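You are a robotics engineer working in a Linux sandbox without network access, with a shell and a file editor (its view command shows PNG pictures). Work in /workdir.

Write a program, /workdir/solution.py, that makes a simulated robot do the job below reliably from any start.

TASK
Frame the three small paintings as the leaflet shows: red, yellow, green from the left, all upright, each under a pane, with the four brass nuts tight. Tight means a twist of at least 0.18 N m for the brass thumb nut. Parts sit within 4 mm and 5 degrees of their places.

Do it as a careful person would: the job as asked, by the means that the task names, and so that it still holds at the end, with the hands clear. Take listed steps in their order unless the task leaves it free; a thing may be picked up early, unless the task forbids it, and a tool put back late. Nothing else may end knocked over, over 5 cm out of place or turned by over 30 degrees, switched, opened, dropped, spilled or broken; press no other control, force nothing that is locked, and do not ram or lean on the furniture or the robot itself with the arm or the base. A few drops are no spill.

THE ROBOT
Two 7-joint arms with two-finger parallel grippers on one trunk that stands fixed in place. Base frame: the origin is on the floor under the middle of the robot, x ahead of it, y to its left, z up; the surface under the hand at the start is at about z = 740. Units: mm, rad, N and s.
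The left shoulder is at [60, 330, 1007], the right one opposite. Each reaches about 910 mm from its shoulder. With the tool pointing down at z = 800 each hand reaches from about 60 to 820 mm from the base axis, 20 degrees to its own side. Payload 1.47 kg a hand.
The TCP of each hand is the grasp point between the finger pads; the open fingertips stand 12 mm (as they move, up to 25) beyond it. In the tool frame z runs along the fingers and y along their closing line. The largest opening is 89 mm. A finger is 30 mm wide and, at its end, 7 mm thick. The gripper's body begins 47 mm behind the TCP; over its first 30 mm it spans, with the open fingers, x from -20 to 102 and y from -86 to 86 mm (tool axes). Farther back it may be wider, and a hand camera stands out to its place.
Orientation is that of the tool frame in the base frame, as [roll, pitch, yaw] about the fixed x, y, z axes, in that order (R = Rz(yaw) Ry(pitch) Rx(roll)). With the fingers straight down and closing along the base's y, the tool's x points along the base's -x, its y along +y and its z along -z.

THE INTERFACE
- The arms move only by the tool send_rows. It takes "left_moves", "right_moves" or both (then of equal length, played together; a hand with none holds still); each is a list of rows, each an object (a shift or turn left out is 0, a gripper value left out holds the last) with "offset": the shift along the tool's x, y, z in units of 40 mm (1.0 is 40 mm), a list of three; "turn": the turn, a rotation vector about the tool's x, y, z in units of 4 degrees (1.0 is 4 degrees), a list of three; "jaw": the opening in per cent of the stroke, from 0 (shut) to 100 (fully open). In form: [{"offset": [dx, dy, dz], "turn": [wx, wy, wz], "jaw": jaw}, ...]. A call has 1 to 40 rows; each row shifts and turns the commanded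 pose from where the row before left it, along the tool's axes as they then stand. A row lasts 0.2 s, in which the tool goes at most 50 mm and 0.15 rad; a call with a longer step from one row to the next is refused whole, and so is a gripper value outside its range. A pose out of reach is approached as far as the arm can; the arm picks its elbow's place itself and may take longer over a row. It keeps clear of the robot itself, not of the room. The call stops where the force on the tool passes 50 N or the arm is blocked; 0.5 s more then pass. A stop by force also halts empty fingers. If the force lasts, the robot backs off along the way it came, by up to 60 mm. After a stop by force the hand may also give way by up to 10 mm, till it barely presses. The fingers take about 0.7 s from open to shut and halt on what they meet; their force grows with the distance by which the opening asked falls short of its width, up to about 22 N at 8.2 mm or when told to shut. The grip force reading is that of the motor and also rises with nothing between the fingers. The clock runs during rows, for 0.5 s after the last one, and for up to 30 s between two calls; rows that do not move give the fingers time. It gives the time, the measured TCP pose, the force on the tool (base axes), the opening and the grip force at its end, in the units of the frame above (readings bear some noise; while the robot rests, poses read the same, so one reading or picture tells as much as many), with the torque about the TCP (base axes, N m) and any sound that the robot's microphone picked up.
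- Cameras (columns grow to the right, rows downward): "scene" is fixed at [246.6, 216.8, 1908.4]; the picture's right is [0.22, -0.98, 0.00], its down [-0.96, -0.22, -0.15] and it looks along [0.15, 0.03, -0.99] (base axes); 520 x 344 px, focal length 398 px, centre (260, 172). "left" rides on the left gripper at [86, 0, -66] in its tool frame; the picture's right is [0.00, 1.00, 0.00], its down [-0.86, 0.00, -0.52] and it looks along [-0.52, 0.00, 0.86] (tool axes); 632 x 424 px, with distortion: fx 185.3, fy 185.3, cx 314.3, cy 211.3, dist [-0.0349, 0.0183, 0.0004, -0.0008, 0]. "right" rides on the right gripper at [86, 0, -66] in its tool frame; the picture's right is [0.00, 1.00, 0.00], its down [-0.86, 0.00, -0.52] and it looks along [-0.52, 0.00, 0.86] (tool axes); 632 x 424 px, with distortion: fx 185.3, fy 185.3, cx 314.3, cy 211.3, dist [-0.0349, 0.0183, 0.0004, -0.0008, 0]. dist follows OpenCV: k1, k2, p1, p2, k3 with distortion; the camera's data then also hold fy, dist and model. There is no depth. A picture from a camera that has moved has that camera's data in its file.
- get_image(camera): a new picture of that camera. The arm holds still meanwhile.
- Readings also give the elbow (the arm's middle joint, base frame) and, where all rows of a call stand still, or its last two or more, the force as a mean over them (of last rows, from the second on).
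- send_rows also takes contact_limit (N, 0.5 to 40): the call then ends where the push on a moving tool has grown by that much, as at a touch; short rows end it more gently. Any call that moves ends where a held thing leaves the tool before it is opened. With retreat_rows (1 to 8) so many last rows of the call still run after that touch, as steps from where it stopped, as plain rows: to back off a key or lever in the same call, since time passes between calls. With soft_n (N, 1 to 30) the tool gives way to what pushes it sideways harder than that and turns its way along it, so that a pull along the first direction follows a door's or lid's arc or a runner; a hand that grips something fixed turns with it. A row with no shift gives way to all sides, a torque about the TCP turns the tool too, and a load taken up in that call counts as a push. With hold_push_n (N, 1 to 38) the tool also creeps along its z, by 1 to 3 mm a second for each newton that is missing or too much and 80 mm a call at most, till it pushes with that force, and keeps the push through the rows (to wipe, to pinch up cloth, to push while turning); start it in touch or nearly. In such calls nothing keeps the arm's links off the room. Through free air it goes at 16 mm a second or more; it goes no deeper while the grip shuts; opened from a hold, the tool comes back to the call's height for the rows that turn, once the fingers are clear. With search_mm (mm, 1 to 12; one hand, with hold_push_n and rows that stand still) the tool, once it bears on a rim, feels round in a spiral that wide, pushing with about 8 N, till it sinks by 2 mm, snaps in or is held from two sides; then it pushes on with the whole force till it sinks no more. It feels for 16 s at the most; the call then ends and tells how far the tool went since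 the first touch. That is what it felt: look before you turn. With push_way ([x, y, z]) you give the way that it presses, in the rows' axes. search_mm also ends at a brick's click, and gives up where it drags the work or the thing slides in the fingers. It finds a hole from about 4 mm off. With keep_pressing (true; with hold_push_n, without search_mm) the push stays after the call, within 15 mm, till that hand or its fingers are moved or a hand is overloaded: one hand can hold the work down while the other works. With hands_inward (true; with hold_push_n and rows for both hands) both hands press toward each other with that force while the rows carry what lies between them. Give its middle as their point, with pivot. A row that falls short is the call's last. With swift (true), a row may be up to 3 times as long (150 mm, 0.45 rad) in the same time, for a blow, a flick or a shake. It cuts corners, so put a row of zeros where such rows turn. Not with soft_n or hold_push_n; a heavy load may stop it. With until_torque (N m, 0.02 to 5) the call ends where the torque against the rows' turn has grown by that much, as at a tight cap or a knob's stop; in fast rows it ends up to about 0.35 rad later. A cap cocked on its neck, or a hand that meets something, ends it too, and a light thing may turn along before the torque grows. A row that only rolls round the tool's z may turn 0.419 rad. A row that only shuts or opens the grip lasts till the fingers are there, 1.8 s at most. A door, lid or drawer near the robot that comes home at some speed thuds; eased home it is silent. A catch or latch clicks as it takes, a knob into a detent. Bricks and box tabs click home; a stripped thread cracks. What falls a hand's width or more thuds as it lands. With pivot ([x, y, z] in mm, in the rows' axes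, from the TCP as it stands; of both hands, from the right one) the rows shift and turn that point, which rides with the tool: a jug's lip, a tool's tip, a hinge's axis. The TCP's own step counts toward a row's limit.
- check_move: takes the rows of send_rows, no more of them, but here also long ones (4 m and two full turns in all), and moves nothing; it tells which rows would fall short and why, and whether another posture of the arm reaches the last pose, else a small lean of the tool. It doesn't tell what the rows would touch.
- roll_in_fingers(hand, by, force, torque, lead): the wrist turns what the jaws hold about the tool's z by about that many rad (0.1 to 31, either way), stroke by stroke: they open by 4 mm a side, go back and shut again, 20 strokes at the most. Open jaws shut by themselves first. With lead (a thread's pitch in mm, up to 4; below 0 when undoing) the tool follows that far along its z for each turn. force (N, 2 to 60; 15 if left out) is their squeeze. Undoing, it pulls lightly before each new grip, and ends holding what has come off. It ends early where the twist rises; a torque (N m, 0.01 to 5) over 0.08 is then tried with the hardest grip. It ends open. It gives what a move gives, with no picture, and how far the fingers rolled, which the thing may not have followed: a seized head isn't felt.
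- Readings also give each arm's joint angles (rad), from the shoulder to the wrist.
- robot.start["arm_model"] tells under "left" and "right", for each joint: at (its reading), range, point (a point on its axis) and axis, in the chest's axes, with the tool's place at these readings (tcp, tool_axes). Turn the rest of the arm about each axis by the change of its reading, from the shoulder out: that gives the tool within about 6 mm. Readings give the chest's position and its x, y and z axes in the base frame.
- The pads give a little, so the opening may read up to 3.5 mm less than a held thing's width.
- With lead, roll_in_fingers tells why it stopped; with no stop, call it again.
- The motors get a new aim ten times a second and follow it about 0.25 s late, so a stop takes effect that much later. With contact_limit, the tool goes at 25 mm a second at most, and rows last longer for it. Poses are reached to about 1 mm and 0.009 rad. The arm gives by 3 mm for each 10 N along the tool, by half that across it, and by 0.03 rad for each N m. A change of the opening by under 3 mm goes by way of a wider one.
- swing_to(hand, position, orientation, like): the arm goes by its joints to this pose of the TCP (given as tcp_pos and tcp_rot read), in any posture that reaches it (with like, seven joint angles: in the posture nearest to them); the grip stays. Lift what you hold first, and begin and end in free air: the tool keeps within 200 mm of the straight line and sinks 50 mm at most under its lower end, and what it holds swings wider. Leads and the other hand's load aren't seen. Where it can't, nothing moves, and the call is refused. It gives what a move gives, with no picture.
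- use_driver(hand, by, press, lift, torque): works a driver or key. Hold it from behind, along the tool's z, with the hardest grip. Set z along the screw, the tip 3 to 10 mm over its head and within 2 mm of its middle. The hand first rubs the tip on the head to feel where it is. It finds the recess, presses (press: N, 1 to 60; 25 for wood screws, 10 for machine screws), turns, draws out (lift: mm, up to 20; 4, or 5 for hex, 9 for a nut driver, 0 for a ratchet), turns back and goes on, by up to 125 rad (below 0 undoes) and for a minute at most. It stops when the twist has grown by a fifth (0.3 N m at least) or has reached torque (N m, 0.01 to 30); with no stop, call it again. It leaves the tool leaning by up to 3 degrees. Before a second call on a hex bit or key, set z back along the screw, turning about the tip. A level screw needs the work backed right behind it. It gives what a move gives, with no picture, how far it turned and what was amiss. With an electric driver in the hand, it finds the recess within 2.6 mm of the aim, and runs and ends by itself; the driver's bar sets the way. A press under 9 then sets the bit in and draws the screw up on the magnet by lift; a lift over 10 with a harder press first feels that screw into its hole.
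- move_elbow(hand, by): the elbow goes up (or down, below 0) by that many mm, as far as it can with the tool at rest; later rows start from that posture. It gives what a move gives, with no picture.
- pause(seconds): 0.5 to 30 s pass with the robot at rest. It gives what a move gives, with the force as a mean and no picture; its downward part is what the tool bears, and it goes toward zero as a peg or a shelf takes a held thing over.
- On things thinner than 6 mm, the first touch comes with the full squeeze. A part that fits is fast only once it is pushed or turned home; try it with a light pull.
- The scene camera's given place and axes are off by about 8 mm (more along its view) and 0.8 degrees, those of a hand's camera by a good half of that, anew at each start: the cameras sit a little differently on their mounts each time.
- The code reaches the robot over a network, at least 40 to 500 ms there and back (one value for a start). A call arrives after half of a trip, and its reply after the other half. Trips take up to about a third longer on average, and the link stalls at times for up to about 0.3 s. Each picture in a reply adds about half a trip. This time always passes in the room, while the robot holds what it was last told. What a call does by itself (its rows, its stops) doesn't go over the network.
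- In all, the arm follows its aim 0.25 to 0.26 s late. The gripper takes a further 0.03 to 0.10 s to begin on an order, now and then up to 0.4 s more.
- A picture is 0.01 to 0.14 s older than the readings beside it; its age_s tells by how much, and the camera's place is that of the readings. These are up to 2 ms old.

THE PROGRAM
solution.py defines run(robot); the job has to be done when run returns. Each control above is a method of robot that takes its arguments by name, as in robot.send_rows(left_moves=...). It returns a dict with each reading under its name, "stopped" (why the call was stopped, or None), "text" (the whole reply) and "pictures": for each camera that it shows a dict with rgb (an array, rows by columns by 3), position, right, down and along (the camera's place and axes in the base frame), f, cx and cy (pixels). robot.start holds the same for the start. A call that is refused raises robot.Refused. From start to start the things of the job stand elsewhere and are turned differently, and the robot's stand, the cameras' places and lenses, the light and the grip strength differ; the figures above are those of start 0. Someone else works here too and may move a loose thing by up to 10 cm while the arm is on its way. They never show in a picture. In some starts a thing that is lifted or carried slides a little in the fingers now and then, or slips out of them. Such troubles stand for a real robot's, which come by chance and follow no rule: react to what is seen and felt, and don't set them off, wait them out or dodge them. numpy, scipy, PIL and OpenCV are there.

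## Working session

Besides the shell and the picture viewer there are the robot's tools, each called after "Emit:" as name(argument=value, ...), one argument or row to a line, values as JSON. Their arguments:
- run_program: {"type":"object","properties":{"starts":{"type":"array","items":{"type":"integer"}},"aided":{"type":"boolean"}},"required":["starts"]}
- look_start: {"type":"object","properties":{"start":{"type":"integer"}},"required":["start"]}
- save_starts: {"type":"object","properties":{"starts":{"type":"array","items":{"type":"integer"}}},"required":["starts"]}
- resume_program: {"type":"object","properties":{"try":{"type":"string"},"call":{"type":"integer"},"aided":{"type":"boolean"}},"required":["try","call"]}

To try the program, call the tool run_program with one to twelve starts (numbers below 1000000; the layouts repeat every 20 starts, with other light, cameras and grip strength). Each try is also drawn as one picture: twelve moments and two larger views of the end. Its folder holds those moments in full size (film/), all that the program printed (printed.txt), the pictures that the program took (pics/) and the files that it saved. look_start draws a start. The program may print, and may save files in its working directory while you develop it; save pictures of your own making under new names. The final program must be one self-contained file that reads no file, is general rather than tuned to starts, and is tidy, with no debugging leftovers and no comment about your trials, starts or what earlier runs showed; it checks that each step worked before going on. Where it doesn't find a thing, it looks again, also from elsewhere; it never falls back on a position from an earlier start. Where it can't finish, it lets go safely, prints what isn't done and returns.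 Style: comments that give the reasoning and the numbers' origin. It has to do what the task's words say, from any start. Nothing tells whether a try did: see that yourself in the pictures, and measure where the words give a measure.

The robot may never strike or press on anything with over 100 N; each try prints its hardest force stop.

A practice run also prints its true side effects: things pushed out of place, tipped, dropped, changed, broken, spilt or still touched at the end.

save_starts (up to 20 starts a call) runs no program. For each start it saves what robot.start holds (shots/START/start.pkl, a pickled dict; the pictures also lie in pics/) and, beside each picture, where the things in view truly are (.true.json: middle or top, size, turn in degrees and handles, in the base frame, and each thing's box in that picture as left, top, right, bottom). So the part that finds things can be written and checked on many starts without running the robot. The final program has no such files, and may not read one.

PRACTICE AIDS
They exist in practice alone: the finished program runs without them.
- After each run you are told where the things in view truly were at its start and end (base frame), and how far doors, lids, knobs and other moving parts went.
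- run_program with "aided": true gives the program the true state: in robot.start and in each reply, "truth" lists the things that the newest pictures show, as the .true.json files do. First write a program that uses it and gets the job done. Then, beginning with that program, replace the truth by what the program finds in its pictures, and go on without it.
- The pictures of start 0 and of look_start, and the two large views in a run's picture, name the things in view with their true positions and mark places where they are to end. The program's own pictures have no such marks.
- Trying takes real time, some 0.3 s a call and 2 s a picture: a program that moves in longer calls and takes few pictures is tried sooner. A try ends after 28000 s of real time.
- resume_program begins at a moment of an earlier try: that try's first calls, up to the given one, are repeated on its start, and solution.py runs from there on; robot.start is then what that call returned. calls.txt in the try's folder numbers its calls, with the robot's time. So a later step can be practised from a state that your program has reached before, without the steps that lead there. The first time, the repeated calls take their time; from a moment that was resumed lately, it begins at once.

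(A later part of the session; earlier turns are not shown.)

```bash
cd /workdir && ls -la . src dev && wc -l src/* && cat src/a*.py src/b*.py
```

```text
.:
total 144
drwxr-xr-x  9 agent agent  4096 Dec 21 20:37 .
drwxr-xr-x 22 root  root   4096 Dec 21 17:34 ..
drwxr-xr-x  2 agent agent  4096 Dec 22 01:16 dev
drwxr-xr-x  2 agent agent  4096 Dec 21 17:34 pics
drwxr-xr-x 59 agent agent  4096 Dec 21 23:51 runs
drwxr-xr-x 22 agent agent  4096 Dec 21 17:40 shots
-rw-r--r--  1 agent agent 99749 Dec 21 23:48 solution.py
drwxr-xr-x  2 agent agent  4096 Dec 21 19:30 src
drwxr-xr-x  3 agent agent  4096 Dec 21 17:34 start0
drwxr-xr-x  2 agent agent  4096 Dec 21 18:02 view

dev:
total 220
drwxr-xr-x 2 agent agent 4096 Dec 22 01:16 .
drwxr-xr-x 9 agent agent 4096 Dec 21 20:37 ..
-rw-r--r-- 1 agent agent 2794 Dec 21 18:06 armlib.py
-rw-r--r-- 1 agent agent  336 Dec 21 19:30 build.py
-rw-r--r-- 1 agent agent  341 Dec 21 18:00 cal0.pkl
-rw-r--r-- 1 agent agent 1102 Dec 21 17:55 cam0.py
-rw-r--r-- 1 agent agent 2011 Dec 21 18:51 col.py
-rw-r--r-- 1 agent agent 4356 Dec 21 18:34 collect.py
-rw-r--r-- 1 agent agent  410 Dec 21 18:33 data.py
-rw-r--r-- 1 agent agent  393 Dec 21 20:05 ed.py
-rw-r--r-- 1 agent agent 5089 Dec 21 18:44 exp10.py
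-rw-r--r-- 1 agent agent 2126 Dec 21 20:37 exp15.py
-rw-r--r-- 1 agent agent 6722 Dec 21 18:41 exp9.py
-rw-r--r-- 1 agent agent 3016 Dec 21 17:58 geo1.py
-rw-r--r-- 1 agent agent 1939 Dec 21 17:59 geo2.py
-rw-r--r-- 1 agent agent 2618 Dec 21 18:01 geo3.py
-rw-r--r-- 1 agent agent 1178 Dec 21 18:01 geo4.py
-rw-r--r-- 1 agent agent 7872 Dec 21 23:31 hook.py
-rw-r--r-- 1 agent agent 1082 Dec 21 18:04 lay.py
-rw-r--r-- 1 agent agent 1079 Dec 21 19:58 lg.py
-rw-r--r-- 1 agent agent 3135 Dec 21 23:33 mock.py
-rw-r--r-- 1 agent agent 1523 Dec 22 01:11 n1.py
-rw-r--r-- 1 agent agent 1034 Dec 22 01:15 n2.py
-rw-r--r-- 1 agent agent 1202 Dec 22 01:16 n3.py
-rw-r--r-- 1 agent agent  895 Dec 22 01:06 nuts.py
-rw-r--r-- 1 agent agent  585 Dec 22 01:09 slips.py
-rw-r--r-- 1 agent agent  911 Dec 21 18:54 t1.py
-rw-r--r-- 1 agent agent  456 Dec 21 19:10 t2.py
-rw-r--r-- 1 agent agent  812 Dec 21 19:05 t3.py
-rw-r--r-- 1 agent agent  232 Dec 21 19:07 t4.py
-rw-r--r-- 1 agent agent 2094 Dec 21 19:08 t5.py
-rw-r--r-- 1 agent agent  681 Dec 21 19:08 t6.py
-rw-r--r-- 1 agent agent 1382 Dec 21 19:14 t7.py
-rw-r--r-- 1 agent agent 1815 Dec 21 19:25 t8.py
-rw-r--r-- 1 agent agent 1036 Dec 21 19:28 t9.py
-rw-r--r-- 1 agent agent 1061 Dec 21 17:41 tile.py
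-rw-r--r-- 1 agent agent  931 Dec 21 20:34 tr.py
-rw-r--r-- 1 agent agent 1025 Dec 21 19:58 u1.py
-rw-r--r-- 1 agent agent  843 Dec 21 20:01 u2.py
-rw-r--r-- 1 agent agent 1328 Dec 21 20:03 u3.py
-rw-r--r-- 1 agent agent  741 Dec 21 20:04 u4.py
-rw-r--r-- 1 agent agent 1179 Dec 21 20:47 u5.py
-rw-r--r-- 1 agent agent  681 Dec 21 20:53 u6.py
-rw-r--r-- 1 agent agent  723 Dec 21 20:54 u7.py
-rw-r--r-- 1 agent agent 1028 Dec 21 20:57 u8.py
-rw-r--r-- 1 agent agent  362 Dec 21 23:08 v1.py
-rw-r--r-- 1 agent agent 1108 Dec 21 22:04 v2.py
-rw-r--r-- 1 agent agent  872 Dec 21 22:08 v3.py
-rw-r--r-- 1 agent agent 1111 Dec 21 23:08 v4.py
-rw-r--r-- 1 agent agent 2665 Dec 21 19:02 vt.py
-rw-r--r-- 1 agent agent 1168 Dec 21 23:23 w1.py

src:
total 112
drwxr-xr-x 2 agent agent  4096 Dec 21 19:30 .
drwxr-xr-x 9 agent agent  4096 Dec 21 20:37 ..
-rw-r--r-- 1 agent agent  2682 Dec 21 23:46 a_geo.py
-rw-r--r-- 1 agent agent  9725 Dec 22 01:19 b_shapes.py
-rw-r--r-- 1 agent agent 11966 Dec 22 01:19 c_vision.py
-rw-r--r-- 1 agent agent  7417 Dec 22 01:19 d_search.py
-rw-r--r-- 1 agent agent  9984 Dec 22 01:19 e_hand.py
-rw-r--r-- 1 agent agent 15333 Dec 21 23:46 f_room.py
-rw-r--r-- 1 agent agent 18169 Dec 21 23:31 g_scout.py
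-rw-r--r-- 1 agent agent 17425 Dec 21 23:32 h_job.py
   87 src/a_geo.py
  177 src/b_shapes.py
  238 src/c_vision.py
  134 src/d_search.py
  203 src/e_hand.py
  287 src/f_room.py
  322 src/g_scout.py
  333 src/h_job.py
 1781 total
import functools
import itertools

import cv2
import numpy as np
from scipy.spatial.transform import Rotation

TABLE = 740.0                # height of the table; the frame's own height is measured
UP = np.array([0.0, 0.0, 1.0])
DOWN = np.diag([-1.0, 1.0, -1.0, 1.0])     # tool pointing down, camera towards -x


class Trouble(Exception):
    """A step did not work; the text says which."""


# ---------------------------------------------------------------------------
# Poses: 4 x 4 matrices in mm; angles in degrees
# ---------------------------------------------------------------------------

def pose(place=(0, 0, 0), yaw=0.0, tilt=(0, 0, 0)):
    """Turned by yaw about z, then by the rotation vector tilt, then put at place."""
    c, s = np.cos(np.radians(yaw)), np.sin(np.radians(yaw))
    result = np.eye(4)
    result[:3, :3] = cv2.Rodrigues(np.radians(tilt))[0] @ [[c, -s, 0], [s, c, 0], [0, 0, 1]]
    result[:3, 3] = place
    return result


def inverse(matrix):
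    return np.linalg.inv(matrix)


def apply(matrix, points):
    return np.asarray(points, float) @ matrix[:3, :3].T + matrix[:3, 3]


def turn_of(matrix):
    return np.degrees(Rotation.from_matrix(matrix[:3, :3]).as_rotvec())


def tilt_of(matrix):
    """The rotation vector that leans the upright onto the pose's z axis."""
    axis = np.array([-matrix[1, 2], matrix[0, 2], 0.0])
    size = np.linalg.norm(axis)
    return axis * np.degrees(np.arctan2(size, matrix[2, 2])) / max(size, 1e-9)


def yaw_of(matrix):
    return np.degrees(np.arctan2(matrix[1, 0] - matrix[0, 1], matrix[0, 0] + matrix[1, 1]))


def lean_of(matrix):
    return np.linalg.norm(tilt_of(matrix))


def apart(a, b):
    """Level distance between two poses."""
    return np.linalg.norm(a[:2, 3] - b[:2, 3])


def unit(vectors):
    return vectors / np.maximum(np.linalg.norm(vectors, axis=-1, keepdims=True), 1e-9)


def ramp(value, zero, one):
    return np.clip((value - zero) / (one - zero), 0, 1)


def box(length, width, bottom, top, x=0.0, y=0.0):
    return np.array([[x - length / 2, y - width / 2, bottom], [x + length / 2, y + width / 2, top]])


def corners(where, solid):
    return apply(where, list(itertools.product(*solid.T)))


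def rays_hit(eye, points, boxes, reach):
    """Which rays from eye through points meet a box within reach times the point's distance."""
    way = points - eye
    way = np.where(abs(way) < 1e-9, 1e-9, way)
    hit = np.zeros(len(points), bool)
    for low, high in boxes:
        a, b = (low - eye) / way, (high - eye) / way
        enter, leave = np.minimum(a, b).max(1), np.maximum(a, b).min(1)
        hit |= (enter < leave) & (enter < reach) & (leave > 0)
    return hit
# ---------------------------------------------------------------------------
# The parts. Each has its origin in the middle of its underside. Sizes were
# measured with the hand cameras; every fit of the kit has 1 mm of play.
# ---------------------------------------------------------------------------

PITCH = 82.0                 # between pockets, and between the mount's windows
STUDS = [(x, y) for x in (-133.0, 133.0) for y in (-60.0, 60.0)]
POCKET_FLOOR, FRAME_TOP, MOUNT_TOP, RAIL_TOP, STUD_TOP = 14.0, 24.0, 28.0, 42.0, 50.0
# The leaflet is an A3 card that leans back; its origin is the middle of its foot. The box is
# 10 mm too large each way, and thick enough to take in the stand behind the card.
LEAFLET, LEAFLET_LEAN = box(60, 440, -10, 307, x=30), 30.0

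# How an edge of each material shows: weights on log (R, G, B), and by how much that sum is
# at least higher on the material than on what may lie behind it. Brass is yellow, or glares white.
# A pane is clear; only its side faces show, as teal lines.
CONTRAST = {'dark': [((0, -1.5, 1), 0.15)], 'ivory': [((0, 0, 1), 0.12)], 'print': [((0, 0, -1), 0.30)],
            'wood': [((1, -1, 0), 0.10)], 'brass': [((0, 1, -1), 0.25), ((1, 0, 0), 0.35)],
            'bore': [((0, 1, 0), 0.25)], 'crease': [((1, 0, 0), 0.15)],
            'seam': [((-1, 0, 0), 0.08)], 'teal': [((-1, 1, 0), 0.015)]}
LINES = 'seam', 'teal'       # these show as thin lines, the others as steps


class Edges:
    """Points on edges of one material, with the edge's direction and its two faces' normals."""

    def __init__(self, material, samples, solids=()):
        self.material, self.solids = material, solids
        self.point, self.along, self.face, self.other = (np.array(a, float) for a in zip(*samples))

    def shifted(self, by):
        return Edges(self.material, zip(self.point + by, self.along, self.face, self.other))


def rectangle(length, width, z, x=0.0, face=1, hollow=False, step=5.0):
    """Samples round the rim of a top (face 1) or underside (-1), short of the corners."""
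    for axis, sign in itertools.product((0, 1), (-1, 1)):
        normal, along = np.eye(3)[axis] * sign, np.eye(3)[1 - axis]
        half, span = (length, width)[axis] / 2, (length, width)[1 - axis] / 2 - 2.5
        for t in np.linspace(-span, span, max(5, int(2 * span / step))):
            yield normal * half + along * t + (x, 0, z), along, face * UP, -normal if hollow else normal


def circle(radius, z, x=0.0, face=1, hollow=False, count=16):
    for angle in np.arange(count) * 2 * np.pi / count:
        normal = np.array([np.cos(angle), np.sin(angle), 0])
        yield normal * radius + (x, 0, z), np.cross(UP, normal), face * UP, -normal if hollow else normal


def cylinder_side(radius, heights, count=24):
    """Lines up a cylinder's side; in each view two of them are its outline."""
    half = pose(yaw=180 / count)[:3, :3]
    for z in heights:
        for point, _, _, normal in circle(radius, z, count=count):
            yield point, UP, half @ normal, half.T @ normal


def block(solid):
    """Samples on the twelve edges of a box that is centred on the z axis."""
    (_, _, bottom), (x, y, top) = solid
    yield from rectangle(2 * x, 2 * y, top)
    yield from rectangle(2 * x, 2 * y, bottom, face=-1)
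    for i, j, z in itertools.product((-1, 1), (-1, 1), np.linspace(bottom + 2, top - 2, 2)):
        yield (i * x, j * y, z), UP, (i, 0, 0), (0, j, 0)


def stud_edges(bottom):
    """A stud as far as it stands out above the given height, up to where its point tapers."""
    top = STUD_TOP - 1.8
    return Edges('brass', [*circle(2.9, top), *cylinder_side(2.9, np.arange(top - 0.7, bottom + 1, -1.5))])


class Shape:
    """What is known of a kind of part.

    edges   what a pose is fitted to
    colour, stencil   the map and the pattern (+1 on the part, -1 off it) that it is searched with
    turns   the yaws that leave it the same
    holds   ways to grip it: (x, y, yaw of the tool, width)
    depth   how far below its top the fingertips go
    """

    def __init__(self, name, size, edges, colour, stencil, turns=(0, 180), holds=(), depth=0.0):
        self.name, self.size, self.edges = name, np.array(size, float), edges
        self.colour, self.stencil = colour, stencil
        self.turns, self.holds, self.depth = turns, holds, depth
        self.solid = box(size[0], size[1], 0, size[2])
        # A rail's edges are best seen from both its long sides, and the others' from both their ends.
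        self.view_yaw = 0 if colour == 'wood' else 90
        # The stencil's score that is worth a close look, and the share of the edges that must be found then.
        # A chair or the table's edge gives a rail up to a half of both, a tray's blocks a pane nearly as much.
        self.likely, self.least = {'wood': (0.6, 0.6), 'teal': (0.48, 0.55)}.get(colour, (0.3, 0.45))
        # About how high its top is, on the table, a tray or a tray's blocks.
        self.height = TABLE + (11 if colour == 'teal' else 17)


def within(x, y, length, width):
    return (abs(x) <= length / 2) & (abs(y) <= width / 2)


def in_windows(x, y, length, width):
    return sum(within(x - k * PITCH, y, length, width) for k in (-1, 0, 1)) > 0


def patch(length, width):
    """A filled oblong in a clear border, whose ends count as much as its sides."""
    return lambda x, y: (1.0 * within(x, y, length - 4, width - 4)
                         - within(x, abs(y) - width / 2 - 7, length, 8) / length * width
                         - within(abs(x) - length / 2 - 7, y, 8, width))


def frame_shape():
    # Pockets 54 x 78, joined by a channel 28 wide that breaks their long sides.
    pockets = [[s for s in rectangle(54, 78, FRAME_TOP, k * PITCH, hollow=True) if abs(s[0][1]) > 16]
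               for k in (-1, 0, 1)]
    edges = [Edges('dark', samples) for samples in (rectangle(290, 144, FRAME_TOP), *pockets)]
    return Shape('frame back', (290, 144, FRAME_TOP), edges, 'dark',
                 lambda x, y: (1.0 * (within(x, y, 286, 140) & ~in_windows(x, y, 58, 82) & (abs(y) > 16))
                               - in_windows(x, y, 48, 72) - (within(x, y, 322, 176) & ~within(x, y, 302, 156))),
                 holds=[(k * PITCH, y, 0, 33) for k in (-1, 0, 1) for y in (-55.5, 55.5)], depth=7)


def mount_shape():
    windows = [s for k in (-1, 0, 1) for s in rectangle(46, 70, 4, k * PITCH, hollow=True)]
    # The stencil leaves out the border, so that it also fits once the rails cover that.
    return Shape('window mount', (290, 144, 4), [Edges('ivory', [*rectangle(290, 144, 4), *windows])], 'ivory',
                 lambda x, y: 1.0 * (within(x, y, 238, 92) & ~in_windows(x, y, 50, 74)) - in_windows(x, y, 42, 66),
                 holds=[(x, y, 90, 36) for y in (0, -15, 15) for x in (-41, 41)], depth=4.8)


# A pad begins 3 mm above the fingertip, so a plate must be gripped deeper than that.
PLATE_HOLDS = [(0, y, 90, 52) for y in (0, -10, 10, -20, 20)] + [(0, 0, 0, 76)]


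def painting_shape(colour):
    # The print inside the white border shows from every side and on every ground.
    edges = Edges('print', rectangle(47.8, 71.8, 6, step=3))
    return Shape(colour + ' painting', (52, 76, 6), [edges], colour, patch(48, 72), (0,), PLATE_HOLDS, 4.2)


def pane_shape():
    return Shape('pane', (52, 76, 4), [Edges('teal', rectangle(52, 76, 2, step=3))], 'teal',
                 lambda x, y: (1.0 * (within(x, y, 54, 78) & ~within(x, y, 49, 73))
                               - (within(x, y, 42, 66) | within(x, y, 70, 94) & ~within(x, y, 62, 86))),
                 holds=PLATE_HOLDS, depth=4.2)


def rail_shape(name, length, hole, tongue, holds):
    """Rails meet in half laps: tongues 25 long and 7 thick, below (0) or on top (7)."""
    slab, body = box(length, 24, tongue, tongue + 7), box(length - 50, 24, 7 - tongue, 14 - tongue)
    outline = [s for solid in (slab, body) for s in block(solid)
               if s[0][2] != 7 or abs(s[0][0]) > length / 2 - 24]
    holes = [s for x in (-hole, hole) for s in circle(4, tongue + 7, x, hollow=True)]
    # The outline hardly changes as a rail rolls; the crease between its lit top and its dim side does.
    creases = [s for s in rectangle(length - 50 * (tongue == 0), 24, 14) if s[3][1]]
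    edges = [Edges('wood', outline, (slab, body)), Edges('bore', holes), Edges('crease', creases)]
    if tongue:
        # A dark groove across the top marks where a tongue begins, whatever lies behind the rail.
        edges.append(Edges('seam', [s for s in rectangle(length - 50, 24, 14, step=2) if s[3][0]]))
    return Shape(name, (length, 24, 14), edges, 'wood', patch(length, 26),
                 holds=[(x, 0, 0, 24) for x in holds], depth=10.5)


def nut_shape():
    """A knurled head 10 high on a collar 4 high."""
    head = [*circle(12.2, 13.9, count=24), *circle(12.8, 4, face=-1, count=24), *cylinder_side(12.6, (6, 9, 12))]
    disc = [box(24, 9, 4, 14), box(9, 24, 4, 14), box(18, 18, 4, 14)]
    edges = [Edges('brass', head, [box(13, 13, 0, 3)]), Edges('brass', circle(9.2, 0, face=-1), disc),
             Edges('bore', [*circle(3.3, 14, hollow=True), *circle(3.3, 0, face=-1, hollow=True)])]
    return Shape('nut', (26, 26, 14), edges, 'brass',
                 lambda x, y: 1.0 * (np.hypot(x, y) < 12) - (abs(np.hypot(x, y) - 21) < 3),
                 range(0, 360, 30), [(0, 0, yaw, 26) for yaw in range(0, 180, 30)], 10.5)


FRAME, MOUNT, PANE, NUT = frame_shape(), mount_shape(), pane_shape(), nut_shape()
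PAINTINGS = [painting_shape(colour) for colour in ('red', 'yellow', 'green')]
SHORT_RAIL = rail_shape('short rail', 144, 60, 0, (0, -15, 15, -28, 28))
LONG_RAIL = rail_shape('long rail', 290, 133, 7, (-50, 50, -70, 70, -90, 90, 0))
```

```bash
cd /workdir && cat src/c*.py src/d*.py
```

```text
# ---------------------------------------------------------------------------
# Pictures
# ---------------------------------------------------------------------------

def fingertip(width):
    """How far the fingertips stand beyond the TCP: they swing on links 55 mm long."""
    return np.sqrt(55.0 ** 2 - (width / 2 - 8.9) ** 2) - 29.3


CENTRE = 0.3                 # px by which a picture's middle lies before the one that is given (measured)


class Camera:
    """A hand camera, with what has been learnt about how it really sits."""

    def __init__(self):
        self.correction = np.eye(4)      # in the camera's own axes
        self.offsets = []                # its given place less the one that follows from the tool's reading
        self.table = None                # the table's colour in its latest picture that showed enough of it

    def offset(self):
        return np.median(self.offsets, 0)


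class View:
    """One picture of a hand camera."""

    def __init__(self, picture, camera, tool, width):
        self.camera, self.lens, self.width = camera, picture, width
        self.given = np.eye(4)
        axes = np.array([picture[k] for k in ('right', 'down', 'along')]).T
        self.given[:3, :3], self.given[:3, 3] = Rotation.from_matrix(axes).as_matrix(), picture['position']
        self.tool = tool
        camera.offsets.append(self.given[:3, 3] - apply(tool, (86.4, 0, -66.4)))
        # Blurred edges lie where they should if the grey values are raised to 1.5.
        self.image = (np.asarray(picture['rgb'], np.float32)[..., :3] / 255) ** 1.5
        self.free, self.colours = self.not_gripper(), None

    def maps(self):
        self.colours = self.colours or colour_maps(self)
        return self.colours

    def eye(self):
        """The camera's pose, in the frame of this hand's own readings."""
        return pose(-self.camera.offset()) @ self.given @ self.camera.correction

    def project(self, points):
        local = apply(inverse(self.eye()), points)
        depth = np.maximum(local[..., 2], 1.0)
        x, y = (np.clip(local[..., i] / depth, -2.5, 2.5) for i in (0, 1))
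        k1, k2, p1, p2, k3 = self.lens['dist']
        r2 = x * x + y * y
        radial = 1 + r2 * (k1 + r2 * (k2 + r2 * k3))
        u = x * radial + 2 * p1 * x * y + p2 * (r2 + 2 * x * x)
        v = y * radial + 2 * p2 * x * y + p1 * (r2 + 2 * y * y)
        return np.stack([self.lens['f'] * u + self.lens['cx'] - CENTRE,
                         self.lens['fy'] * v + self.lens['cy'] - CENTRE], -1)

    def not_gripper(self):
        """Mask of the pixels that neither the fingers nor the gripper's body cover."""
        free = np.ones(self.image.shape[:2], np.uint8)
        half, tip = self.width / 2, fingertip(self.width)
        solids = [[(x, side * (half + y), z) for x in (-17, 17)
                   for y, z in ((0, tip), (9, tip), (0, tip - 48), (24, tip - 36), (50, tip - 70))]
                  for side in (-1, 1)]
        solids.append([(x, y, -43) for x in (-20, 42) for y in (-75, 75)])
        for solid in solids:
            outline = self.project(apply(self.tool, solid))
            cv2.fillConvexPoly(free, cv2.convexHull(outline.round().astype(np.int32)), 0)
        free = cv2.erode(free, np.ones((7, 7), np.uint8), borderType=cv2.BORDER_CONSTANT, borderValue=0)
        return free.astype(np.float32)

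    def sees(self, points):
        ahead = apply(inverse(self.eye()), points)[..., 2] > 20
        return ahead & (sample(self.free, self.project(points), cv2.INTER_NEAREST) > 0)


def sample(image, pixels, how=cv2.INTER_LINEAR):
    grid = pixels.astype(np.float32).reshape(len(pixels), -1, 2)
    return cv2.remap(image, grid, None, how).reshape(pixels.shape[:-1] + image.shape[2:])


def log_colour(values):
    """Log of the grey values; the small constant quiets the grain in the dark."""
    return np.log(np.maximum(values, 0) + 0.01) / 1.5


def trace(view, edges, where, radius, screens=()):
    """Look for edges up to radius mm beside where they should be, if the part's pose is `where`.

    Gives, for the points in view: the points, the picture's normals there, the pixels found, and
    which were found at all. screens are (pose, shape) of things that may stand in the way.
    """
    eye = view.eye()[:3, 3]
    local_eye = apply(inverse(where), eye)
    sight = unit(local_eye - edges.point)
    facing, other = (sight * edges.face).sum(1), (sight * edges.other).sum(1)
    outward = edges.other
    if edges.material == 'teal':
        keep = abs(other) > 0.12                     # a side face seen edge on has no width
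    elif edges.material in ('print', 'bore'):
        keep = facing > 0.2
    elif edges.material == 'seam':
        keep = facing > 0.7                          # a groove shows only from above
    elif edges.material == 'crease':
        keep = (facing > 0.2) & (other > 0.15)
    else:
        keep = (facing > 0.02) != (other > 0.02)     # on the outline one face shows and the other does not
        outward = edges.face + edges.other
        keep &= ~rays_hit(local_eye, edges.point + 0.5 * outward, edges.solids, np.inf)
    if edges.material == 'wood':
        keep &= sight[:, 2] > 0.5                    # at a glancing angle the varnish shows pale grey
    points = apply(where, edges.point)
    keep &= view.sees(points)
    for screen, shape in screens:
        # One rail does not show against another, so for these edges a screen behind is as bad as one in front.
        reach = np.inf if edges.material in ('wood', 'bore') and shape.colour in ('wood', 'brass') else 1
        back = inverse(screen)
        keep &= ~rays_hit(apply(back, eye), apply(back, points), [shape.solid + [[-2], [2]]], reach)
    if not keep.any():
        return np.zeros((0, 3)), np.zeros((0, 2)), np.zeros((0, 2)), np.zeros(0, bool)
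    points, turn = points[keep], where[:3, :3].T
    pixels = view.project(points)
    along = unit(view.project(points + 0.1 * edges.along[keep] @ turn) - pixels)
    normal = along[:, ::-1] * (1, -1)
    outward = view.project(points + 0.1 * outward[keep] @ turn) - pixels
    normal *= np.where((normal * outward).sum(1) < 0, -1, 1)[:, None]

    # Colour profiles across the edge in half pixels, each the mean of three.
    limit = np.clip(radius * view.lens['f'] / np.linalg.norm(points - eye, axis=1), 1.5, 16)
    steps = np.arange(-np.ceil(limit.max()) - 4, np.ceil(limit.max()) + 4.1, 0.5)
    line = pixels[:, None] + normal[:, None] * steps[:, None]
    colour = sum(sample(view.image, line + k * along[:, None], cv2.INTER_CUBIC) for k in (-1, 0, 1)) / 3
    value = log_colour(colour) @ np.array([np.divide(*way) for way in CONTRAST[edges.material]]).T

    def beside(values, by):
        return np.roll(values, -by, 1)

    if edges.material in LINES:
        value = sum(beside(value[..., 0], by) for by in range(-2, 3)) / 5
        strength = value - (beside(value, -7) + beside(value, 7)) / 2
        contrast = value - np.maximum(beside(value, -7), beside(value, 7))
    else:
        strength = np.linalg.norm(beside(colour, 1) - beside(colour, -1), axis=2)
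        contrast = (beside(value, -3) - beside(value, 3)).max(2)
    before, after = beside(strength, -1), beside(strength, 1)
    peak = (strength >= before) & (strength > after) & (contrast > 1) & (abs(steps) <= limit[:, None])
    score = peak * np.sqrt(abs(strength)) * ramp(contrast, 0, 3) / (1 + (steps / limit[:, None]) ** 2)
    best = (np.arange(len(points)), score.argmax(1))
    bend = before[best] - 2 * strength[best] + after[best]
    found = steps[best[1]] + 0.25 * (before[best] - after[best]) / np.minimum(bend, -1e-9)
    good = score[best] > 0
    # It says nothing against a pane if a side that is seen within 20 degrees of edge on does not show.
    counted = good | (edges.material != 'teal') | (abs(other[keep]) > 0.35)
    return points[counted], normal[counted], (pixels + normal * found[:, None])[counted], good[counted]


def misfit(view, points, normal, found):
    """How many pixels the points lie beside their edges, and how that changes as they move."""
    pixels = view.project(points)
    slope = np.stack([((view.project(points + 0.01 * axis) - pixels) * normal).sum(1) * 100 for axis in np.eye(3)], 1)
    return ((pixels - found) * normal).sum(1), slope


def leverage(slope, points, about):
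    """The change of the misfit with a shift (mm) and turn (degrees) of the points in the axes of `about`."""
    moment = np.cross(points - about[:3, 3], slope)
    return np.hstack([slope @ about[:3, :3], np.radians(moment @ about[:3, :3])])


def nudged(where, step):
    return where @ pose(step[:3], tilt=step[3:])


# How far a pose is believed beforehand: shifts in mm and turns in degrees, in the part's axes.
LOOSE = (10, 10, 6, 15, 15, 10)
LEVEL = (10, 10, 6, 0.01, 0.01, 10)
SLIDING = (10, 10, 0.01, 0.01, 0.01, 10)
SEATED = (1.5, 1.5, 0.5, 0.01, 0.01, 0.5)


class Fit:
    """A pose that is being fitted to edges.

    seen, count, support   how many edge points are in view, how many of them agree, and the share of those
    """

    def __init__(self, edges, where, belief, screens=()):
        self.edges, self.start, self.belief, self.screens = edges, where, np.array(belief, float), screens
        self.pose, self.seen, self.count, self.support = where, 0, 0, 0.0


def refine(fits, views, radii=(6, 4, 2.5, 1.5, 1.0), camera=None):
    """Move the fits onto the edges in the views, searching ever closer.

    With a camera given, how it sits on the hand is fitted along with them.
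    """
    size = 6 * len(fits) + 6
    for radius in radii:
        traces, totals = [], np.zeros(len(fits))
        for (k, fit), view in itertools.product(enumerate(fits), views):
            parts = [trace(view, edges, fit.pose, radius, fit.screens) for edges in fit.edges]
            points, normal, found, good = (np.concatenate(column) for column in zip(*parts))
            totals[k] += len(points)
            if good.any():
                traces.append((k, view, apply(inverse(fit.pose), points[good]), normal[good], found[good]))
        for _ in range(3):
            matrix, vector, agreeing = np.zeros((size, size)), np.zeros(size), np.zeros(len(fits))
            for k, view, local, normal, found in traces:
                points = apply(fits[k].pose, local)
                error, slope = misfit(view, points, normal, found)
                rows = np.zeros((len(points), size))
                rows[:, 6 * k:6 * k + 6] = leverage(slope, points, fits[k].pose)
                if camera:
                    rows[:, -6:] = -leverage(slope, points, view.eye())
                # Each point counts as good to half a pixel; stray ones hardly count.
                weight = 4 / (1 + (error / (0.35 * radius)) ** 2)
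                matrix += rows.T @ (rows * weight[:, None])
                vector -= rows.T @ (error * weight)
                agreeing[k] += (abs(error) < 0.7).sum()
            # The mount of a camera is off by some 5 mm and half a degree.
            drift = [inverse(fit.start) @ fit.pose for fit in fits] + [camera.correction if camera else np.eye(4)]
            belief = np.concatenate([fit.belief for fit in fits] + [(5, 5, 5, 0.5, 0.5, 0.5)])
            matrix += np.diag(belief ** -2.0)
            vector -= np.concatenate([np.r_[d[:3, 3], turn_of(d)] for d in drift]) / belief ** 2
            step = np.linalg.solve(matrix, vector)
            for k, fit in enumerate(fits):
                fit.pose = nudged(fit.pose, step[6 * k:6 * k + 6])
            if camera:
                camera.correction = nudged(camera.correction, step[-6:])
    for fit, seen, count in zip(fits, totals, agreeing):
        fit.seen, fit.count, fit.support = seen, count, count / max(seen, 1)
    return fits[0]


def support(edges, where, view):
    """The share of a part's edge points in one view that lie on edges."""
    return refine([Fit(edges, where, [0.01] * 6)], [view], (1.0,)).support
# ---------------------------------------------------------------------------
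# Searching: colour maps, laid out as seen from above, and matched with stencils
# ---------------------------------------------------------------------------

def colour_maps(view):
    """For each material, how much each pixel looks like it (0 to 1).

    Colours are log ratios to the green table's, which takes out the light and the camera's cast.
    """
    logs = log_colour(cv2.GaussianBlur(view.image, (0, 0), 0.6))
    colour = np.dstack([logs[..., 1], logs[..., 0] - logs[..., 1], logs[..., 2] - logs[..., 1]])
    light, red, blue = colour.transpose(2, 0, 1)
    table = (abs((red + blue) / 2 + 0.185) < 0.115) & (abs(red - blue) < 0.45) & (light > -1.15) & (view.free > 0)
    if table.sum() > 4000 or view.camera.table is None:
        view.camera.table = np.median(colour[table] if table.any() else colour.reshape(-1, 3), 0)
    light, red, blue = (colour - view.camera.table).astype(np.float32).transpose(2, 0, 1)
    grey, warm = (red + blue) / 2, red - blue
    lines = cv2.morphologyEx(-red, cv2.MORPH_TOPHAT, np.ones((11, 11), np.uint8))
    return {
        'table': ramp(abs(grey), 0.07, 0.035) * ramp(abs(warm), 0.2, 0.12) * ramp(light, -0.9, -0.7),
        'dark': ramp(light, -0.15, -0.4) * ramp(grey, 0.04, 0.08) * ramp(warm, 0.25, 0.12),
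        'ivory': ramp(light, -0.05, 0.15) * ramp(grey, 0.02, 0.05) * ramp(warm, 0.3, 0.2),
        'wood': ramp(red, 0.2, 0.3) * ramp(red, 0.75, 0.6) * ramp(blue, -0.45, -0.3) * ramp(light, 0.3, 0.1),
        'brass': ramp(blue, -0.3, -0.55) * ramp(red, 0.08, 0.18),
        'red': ramp(red, 0.45, 0.62) * ramp(light, -1.1, -0.9),
        'yellow': ramp(blue, -0.4, -0.7) * ramp(red, 0.0, 0.1) * ramp(red, 0.6, 0.45),
        'green': ramp(red, 0.0, -0.12) * ramp(blue, -0.15, -0.35),
        'teal': ramp(lines, 0.015, 0.06) * ramp(blue, -0.25, -0.1) * ramp(red, 0.25, 0.15),
    }


class Sheet:
    """A piece of a level plane, in square cells, and where the views show them.

    Left out is what a view shows in front of the leaflet, beyond the rim of the table, or where it
    shows one of the known things (each given by its corners).
    """

    def __init__(self, views, low, high, height, step, leaflet=None, rim=None, known=()):
        self.views, self.step, self.low, self.height = views, step, np.array(low[:2], float), height
        xs, ys = (np.arange(low[i], high[i], step) for i in (0, 1))
        self.points = np.stack(np.broadcast_arrays(xs[:, None], ys[None], height), -1).astype(float)
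        self.pixels, self.weights = [view.project(self.points) for view in views], []
        for view in views:
            eye = view.eye()[:3, 3]
            seen = view.sees(self.points)
            if leaflet is not None:
                back = inverse(leaflet)
                hidden = rays_hit(apply(back, eye), apply(back, self.points.reshape(-1, 3)), [LEAFLET], 1)
                seen &= ~hidden.reshape(seen.shape)
            if rim is not None:
                seen &= self.shadow(eye, np.c_[rim, np.full(len(rim), TABLE)])
            for points in known:
                seen &= ~self.shadow(eye, points)
            # The nearest, steepest view counts most.
            self.weights.append(seen * ((eye[2] - height) / np.linalg.norm(self.points - eye, axis=2)) ** 8)

    def shadow(self, eye, points):
        """The cells that are in line with a convex thing, seen from the eye."""
        return self.polygon(eye + (points - eye) * (eye[2] - self.height) / (eye[2] - points[:, 2:]))

    def layers(self, colour):
        return [sample(view.maps()[colour], pixels) * (weight > 0)
                for view, pixels, weight in zip(self.views, self.pixels, self.weights)]

    def blend(self, colour):
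        total = sum(layer * weight for layer, weight in zip(self.layers(colour), self.weights))
        return (total / np.maximum(sum(self.weights), 1e-12)).astype(np.float32)

    def cells(self, points):
        """Points as OpenCV wants them for drawing on a layer."""
        return ((np.asarray(points)[:, :2] - self.low) / self.step)[:, ::-1].round().astype(np.int32)

    def polygon(self, points):
        mask = np.zeros(self.points.shape[:2], np.uint8)
        return cv2.fillConvexPoly(mask, cv2.convexHull(self.cells(points)), 1) > 0

    def match(self, layers, stencil, size, yaws):
        """For each cell the best score of the stencil centred there, and the yaw it had.

        The score is a layer's mean on the stencil's plus side less that on its minus side.
        """
        count = int(size / self.step) + 1
        x, y = np.mgrid[-count:count + 1, -count:count + 1] * self.step
        best, best_yaw = np.full(layers[0].shape, -np.inf), np.zeros(layers[0].shape)
        for yaw in yaws:
            c, s = np.cos(np.radians(yaw)), np.sin(np.radians(yaw))
            kernel = stencil(c * x + s * y, c * y - s * x)
            plus, minus = np.maximum(kernel, 0), np.maximum(-kernel, 0)
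            kernel = (plus / plus.sum() - minus / max(minus.sum(), 1)).astype(np.float32)
            score = np.max([cv2.filter2D(layer.astype(np.float32), -1, kernel, borderType=cv2.BORDER_CONSTANT)
                            for layer in layers], 0)
            best_yaw[score > best] = yaw
            best = np.maximum(best, score)
        return best, best_yaw


def candidates(shape, sheet, count):
    """The likeliest level poses of a shape on the sheet, best first, with their scores."""
    reach = np.hypot(*shape.size[:2]) / 2
    # Yaws so close that the corners are at most 2.5 mm, or a fortieth of the length, off.
    yaws = [0] if shape is NUT else np.arange(-90, 90, np.degrees(max(4, reach / 20) / reach))
    # Glare hides a nut or a pane's sides in some views, and the thin lines of two views do not coincide.
    layers = sheet.layers(shape.colour) if shape in (NUT, PANE) else [sheet.blend(shape.colour)]
    score, yaw = sheet.match(layers, shape.stencil, reach + 24, yaws)
    for _ in range(count):
        cell = np.unravel_index(score.argmax(), score.shape)
        where = pose(sheet.points[cell] - shape.size[2] * UP, yaw[cell])
        yield score[cell], where
        score[sheet.polygon(corners(where, shape.solid * (1.6, 1.6, 1)))] = -np.inf


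def find_leaflet(views, frame):
    """The leaflet's pose, from its foot: paper behind a line, the table before it and beside it."""
    far = corners(frame, FRAME.solid)[:, 0].max()
    sheet = Sheet(views, (far - 100, -450), (far + 350, 800), TABLE + 4, 2.0)
    paper = sheet.blend('ivory') - sheet.blend('table') - sheet.blend('dark') / 2

    def foot(x, y):
        return (1.0 * within(x - 8, y, 14, 416) - within(x + 8, y, 14, 416)
                - 4.0 * within(x - 6, abs(y) - 232, 12, 24))

    score, yaw = sheet.match([paper], foot, 250, np.arange(-20, 20.1, 1.0))
    score[sheet.points[..., 0] < far - 30] = -np.inf
    cell = np.unravel_index(score.argmax(), score.shape)
    return pose(sheet.points[cell], yaw[cell]) @ pose(tilt=(0, LEAFLET_LEAN, 0))


def bare_table(sheet):
    """Where some view sees the table itself; specks and scribbles on it are passed over."""
    bare = (np.max(sheet.layers('table'), 0) > 0.5).astype(np.uint8)
    for operation, size in ((cv2.MORPH_OPEN, 2), (cv2.MORPH_CLOSE, 5), (cv2.MORPH_OPEN, 5)):
        bare = cv2.morphologyEx(bare, operation, np.ones((size, size), np.uint8))
    return bare
```

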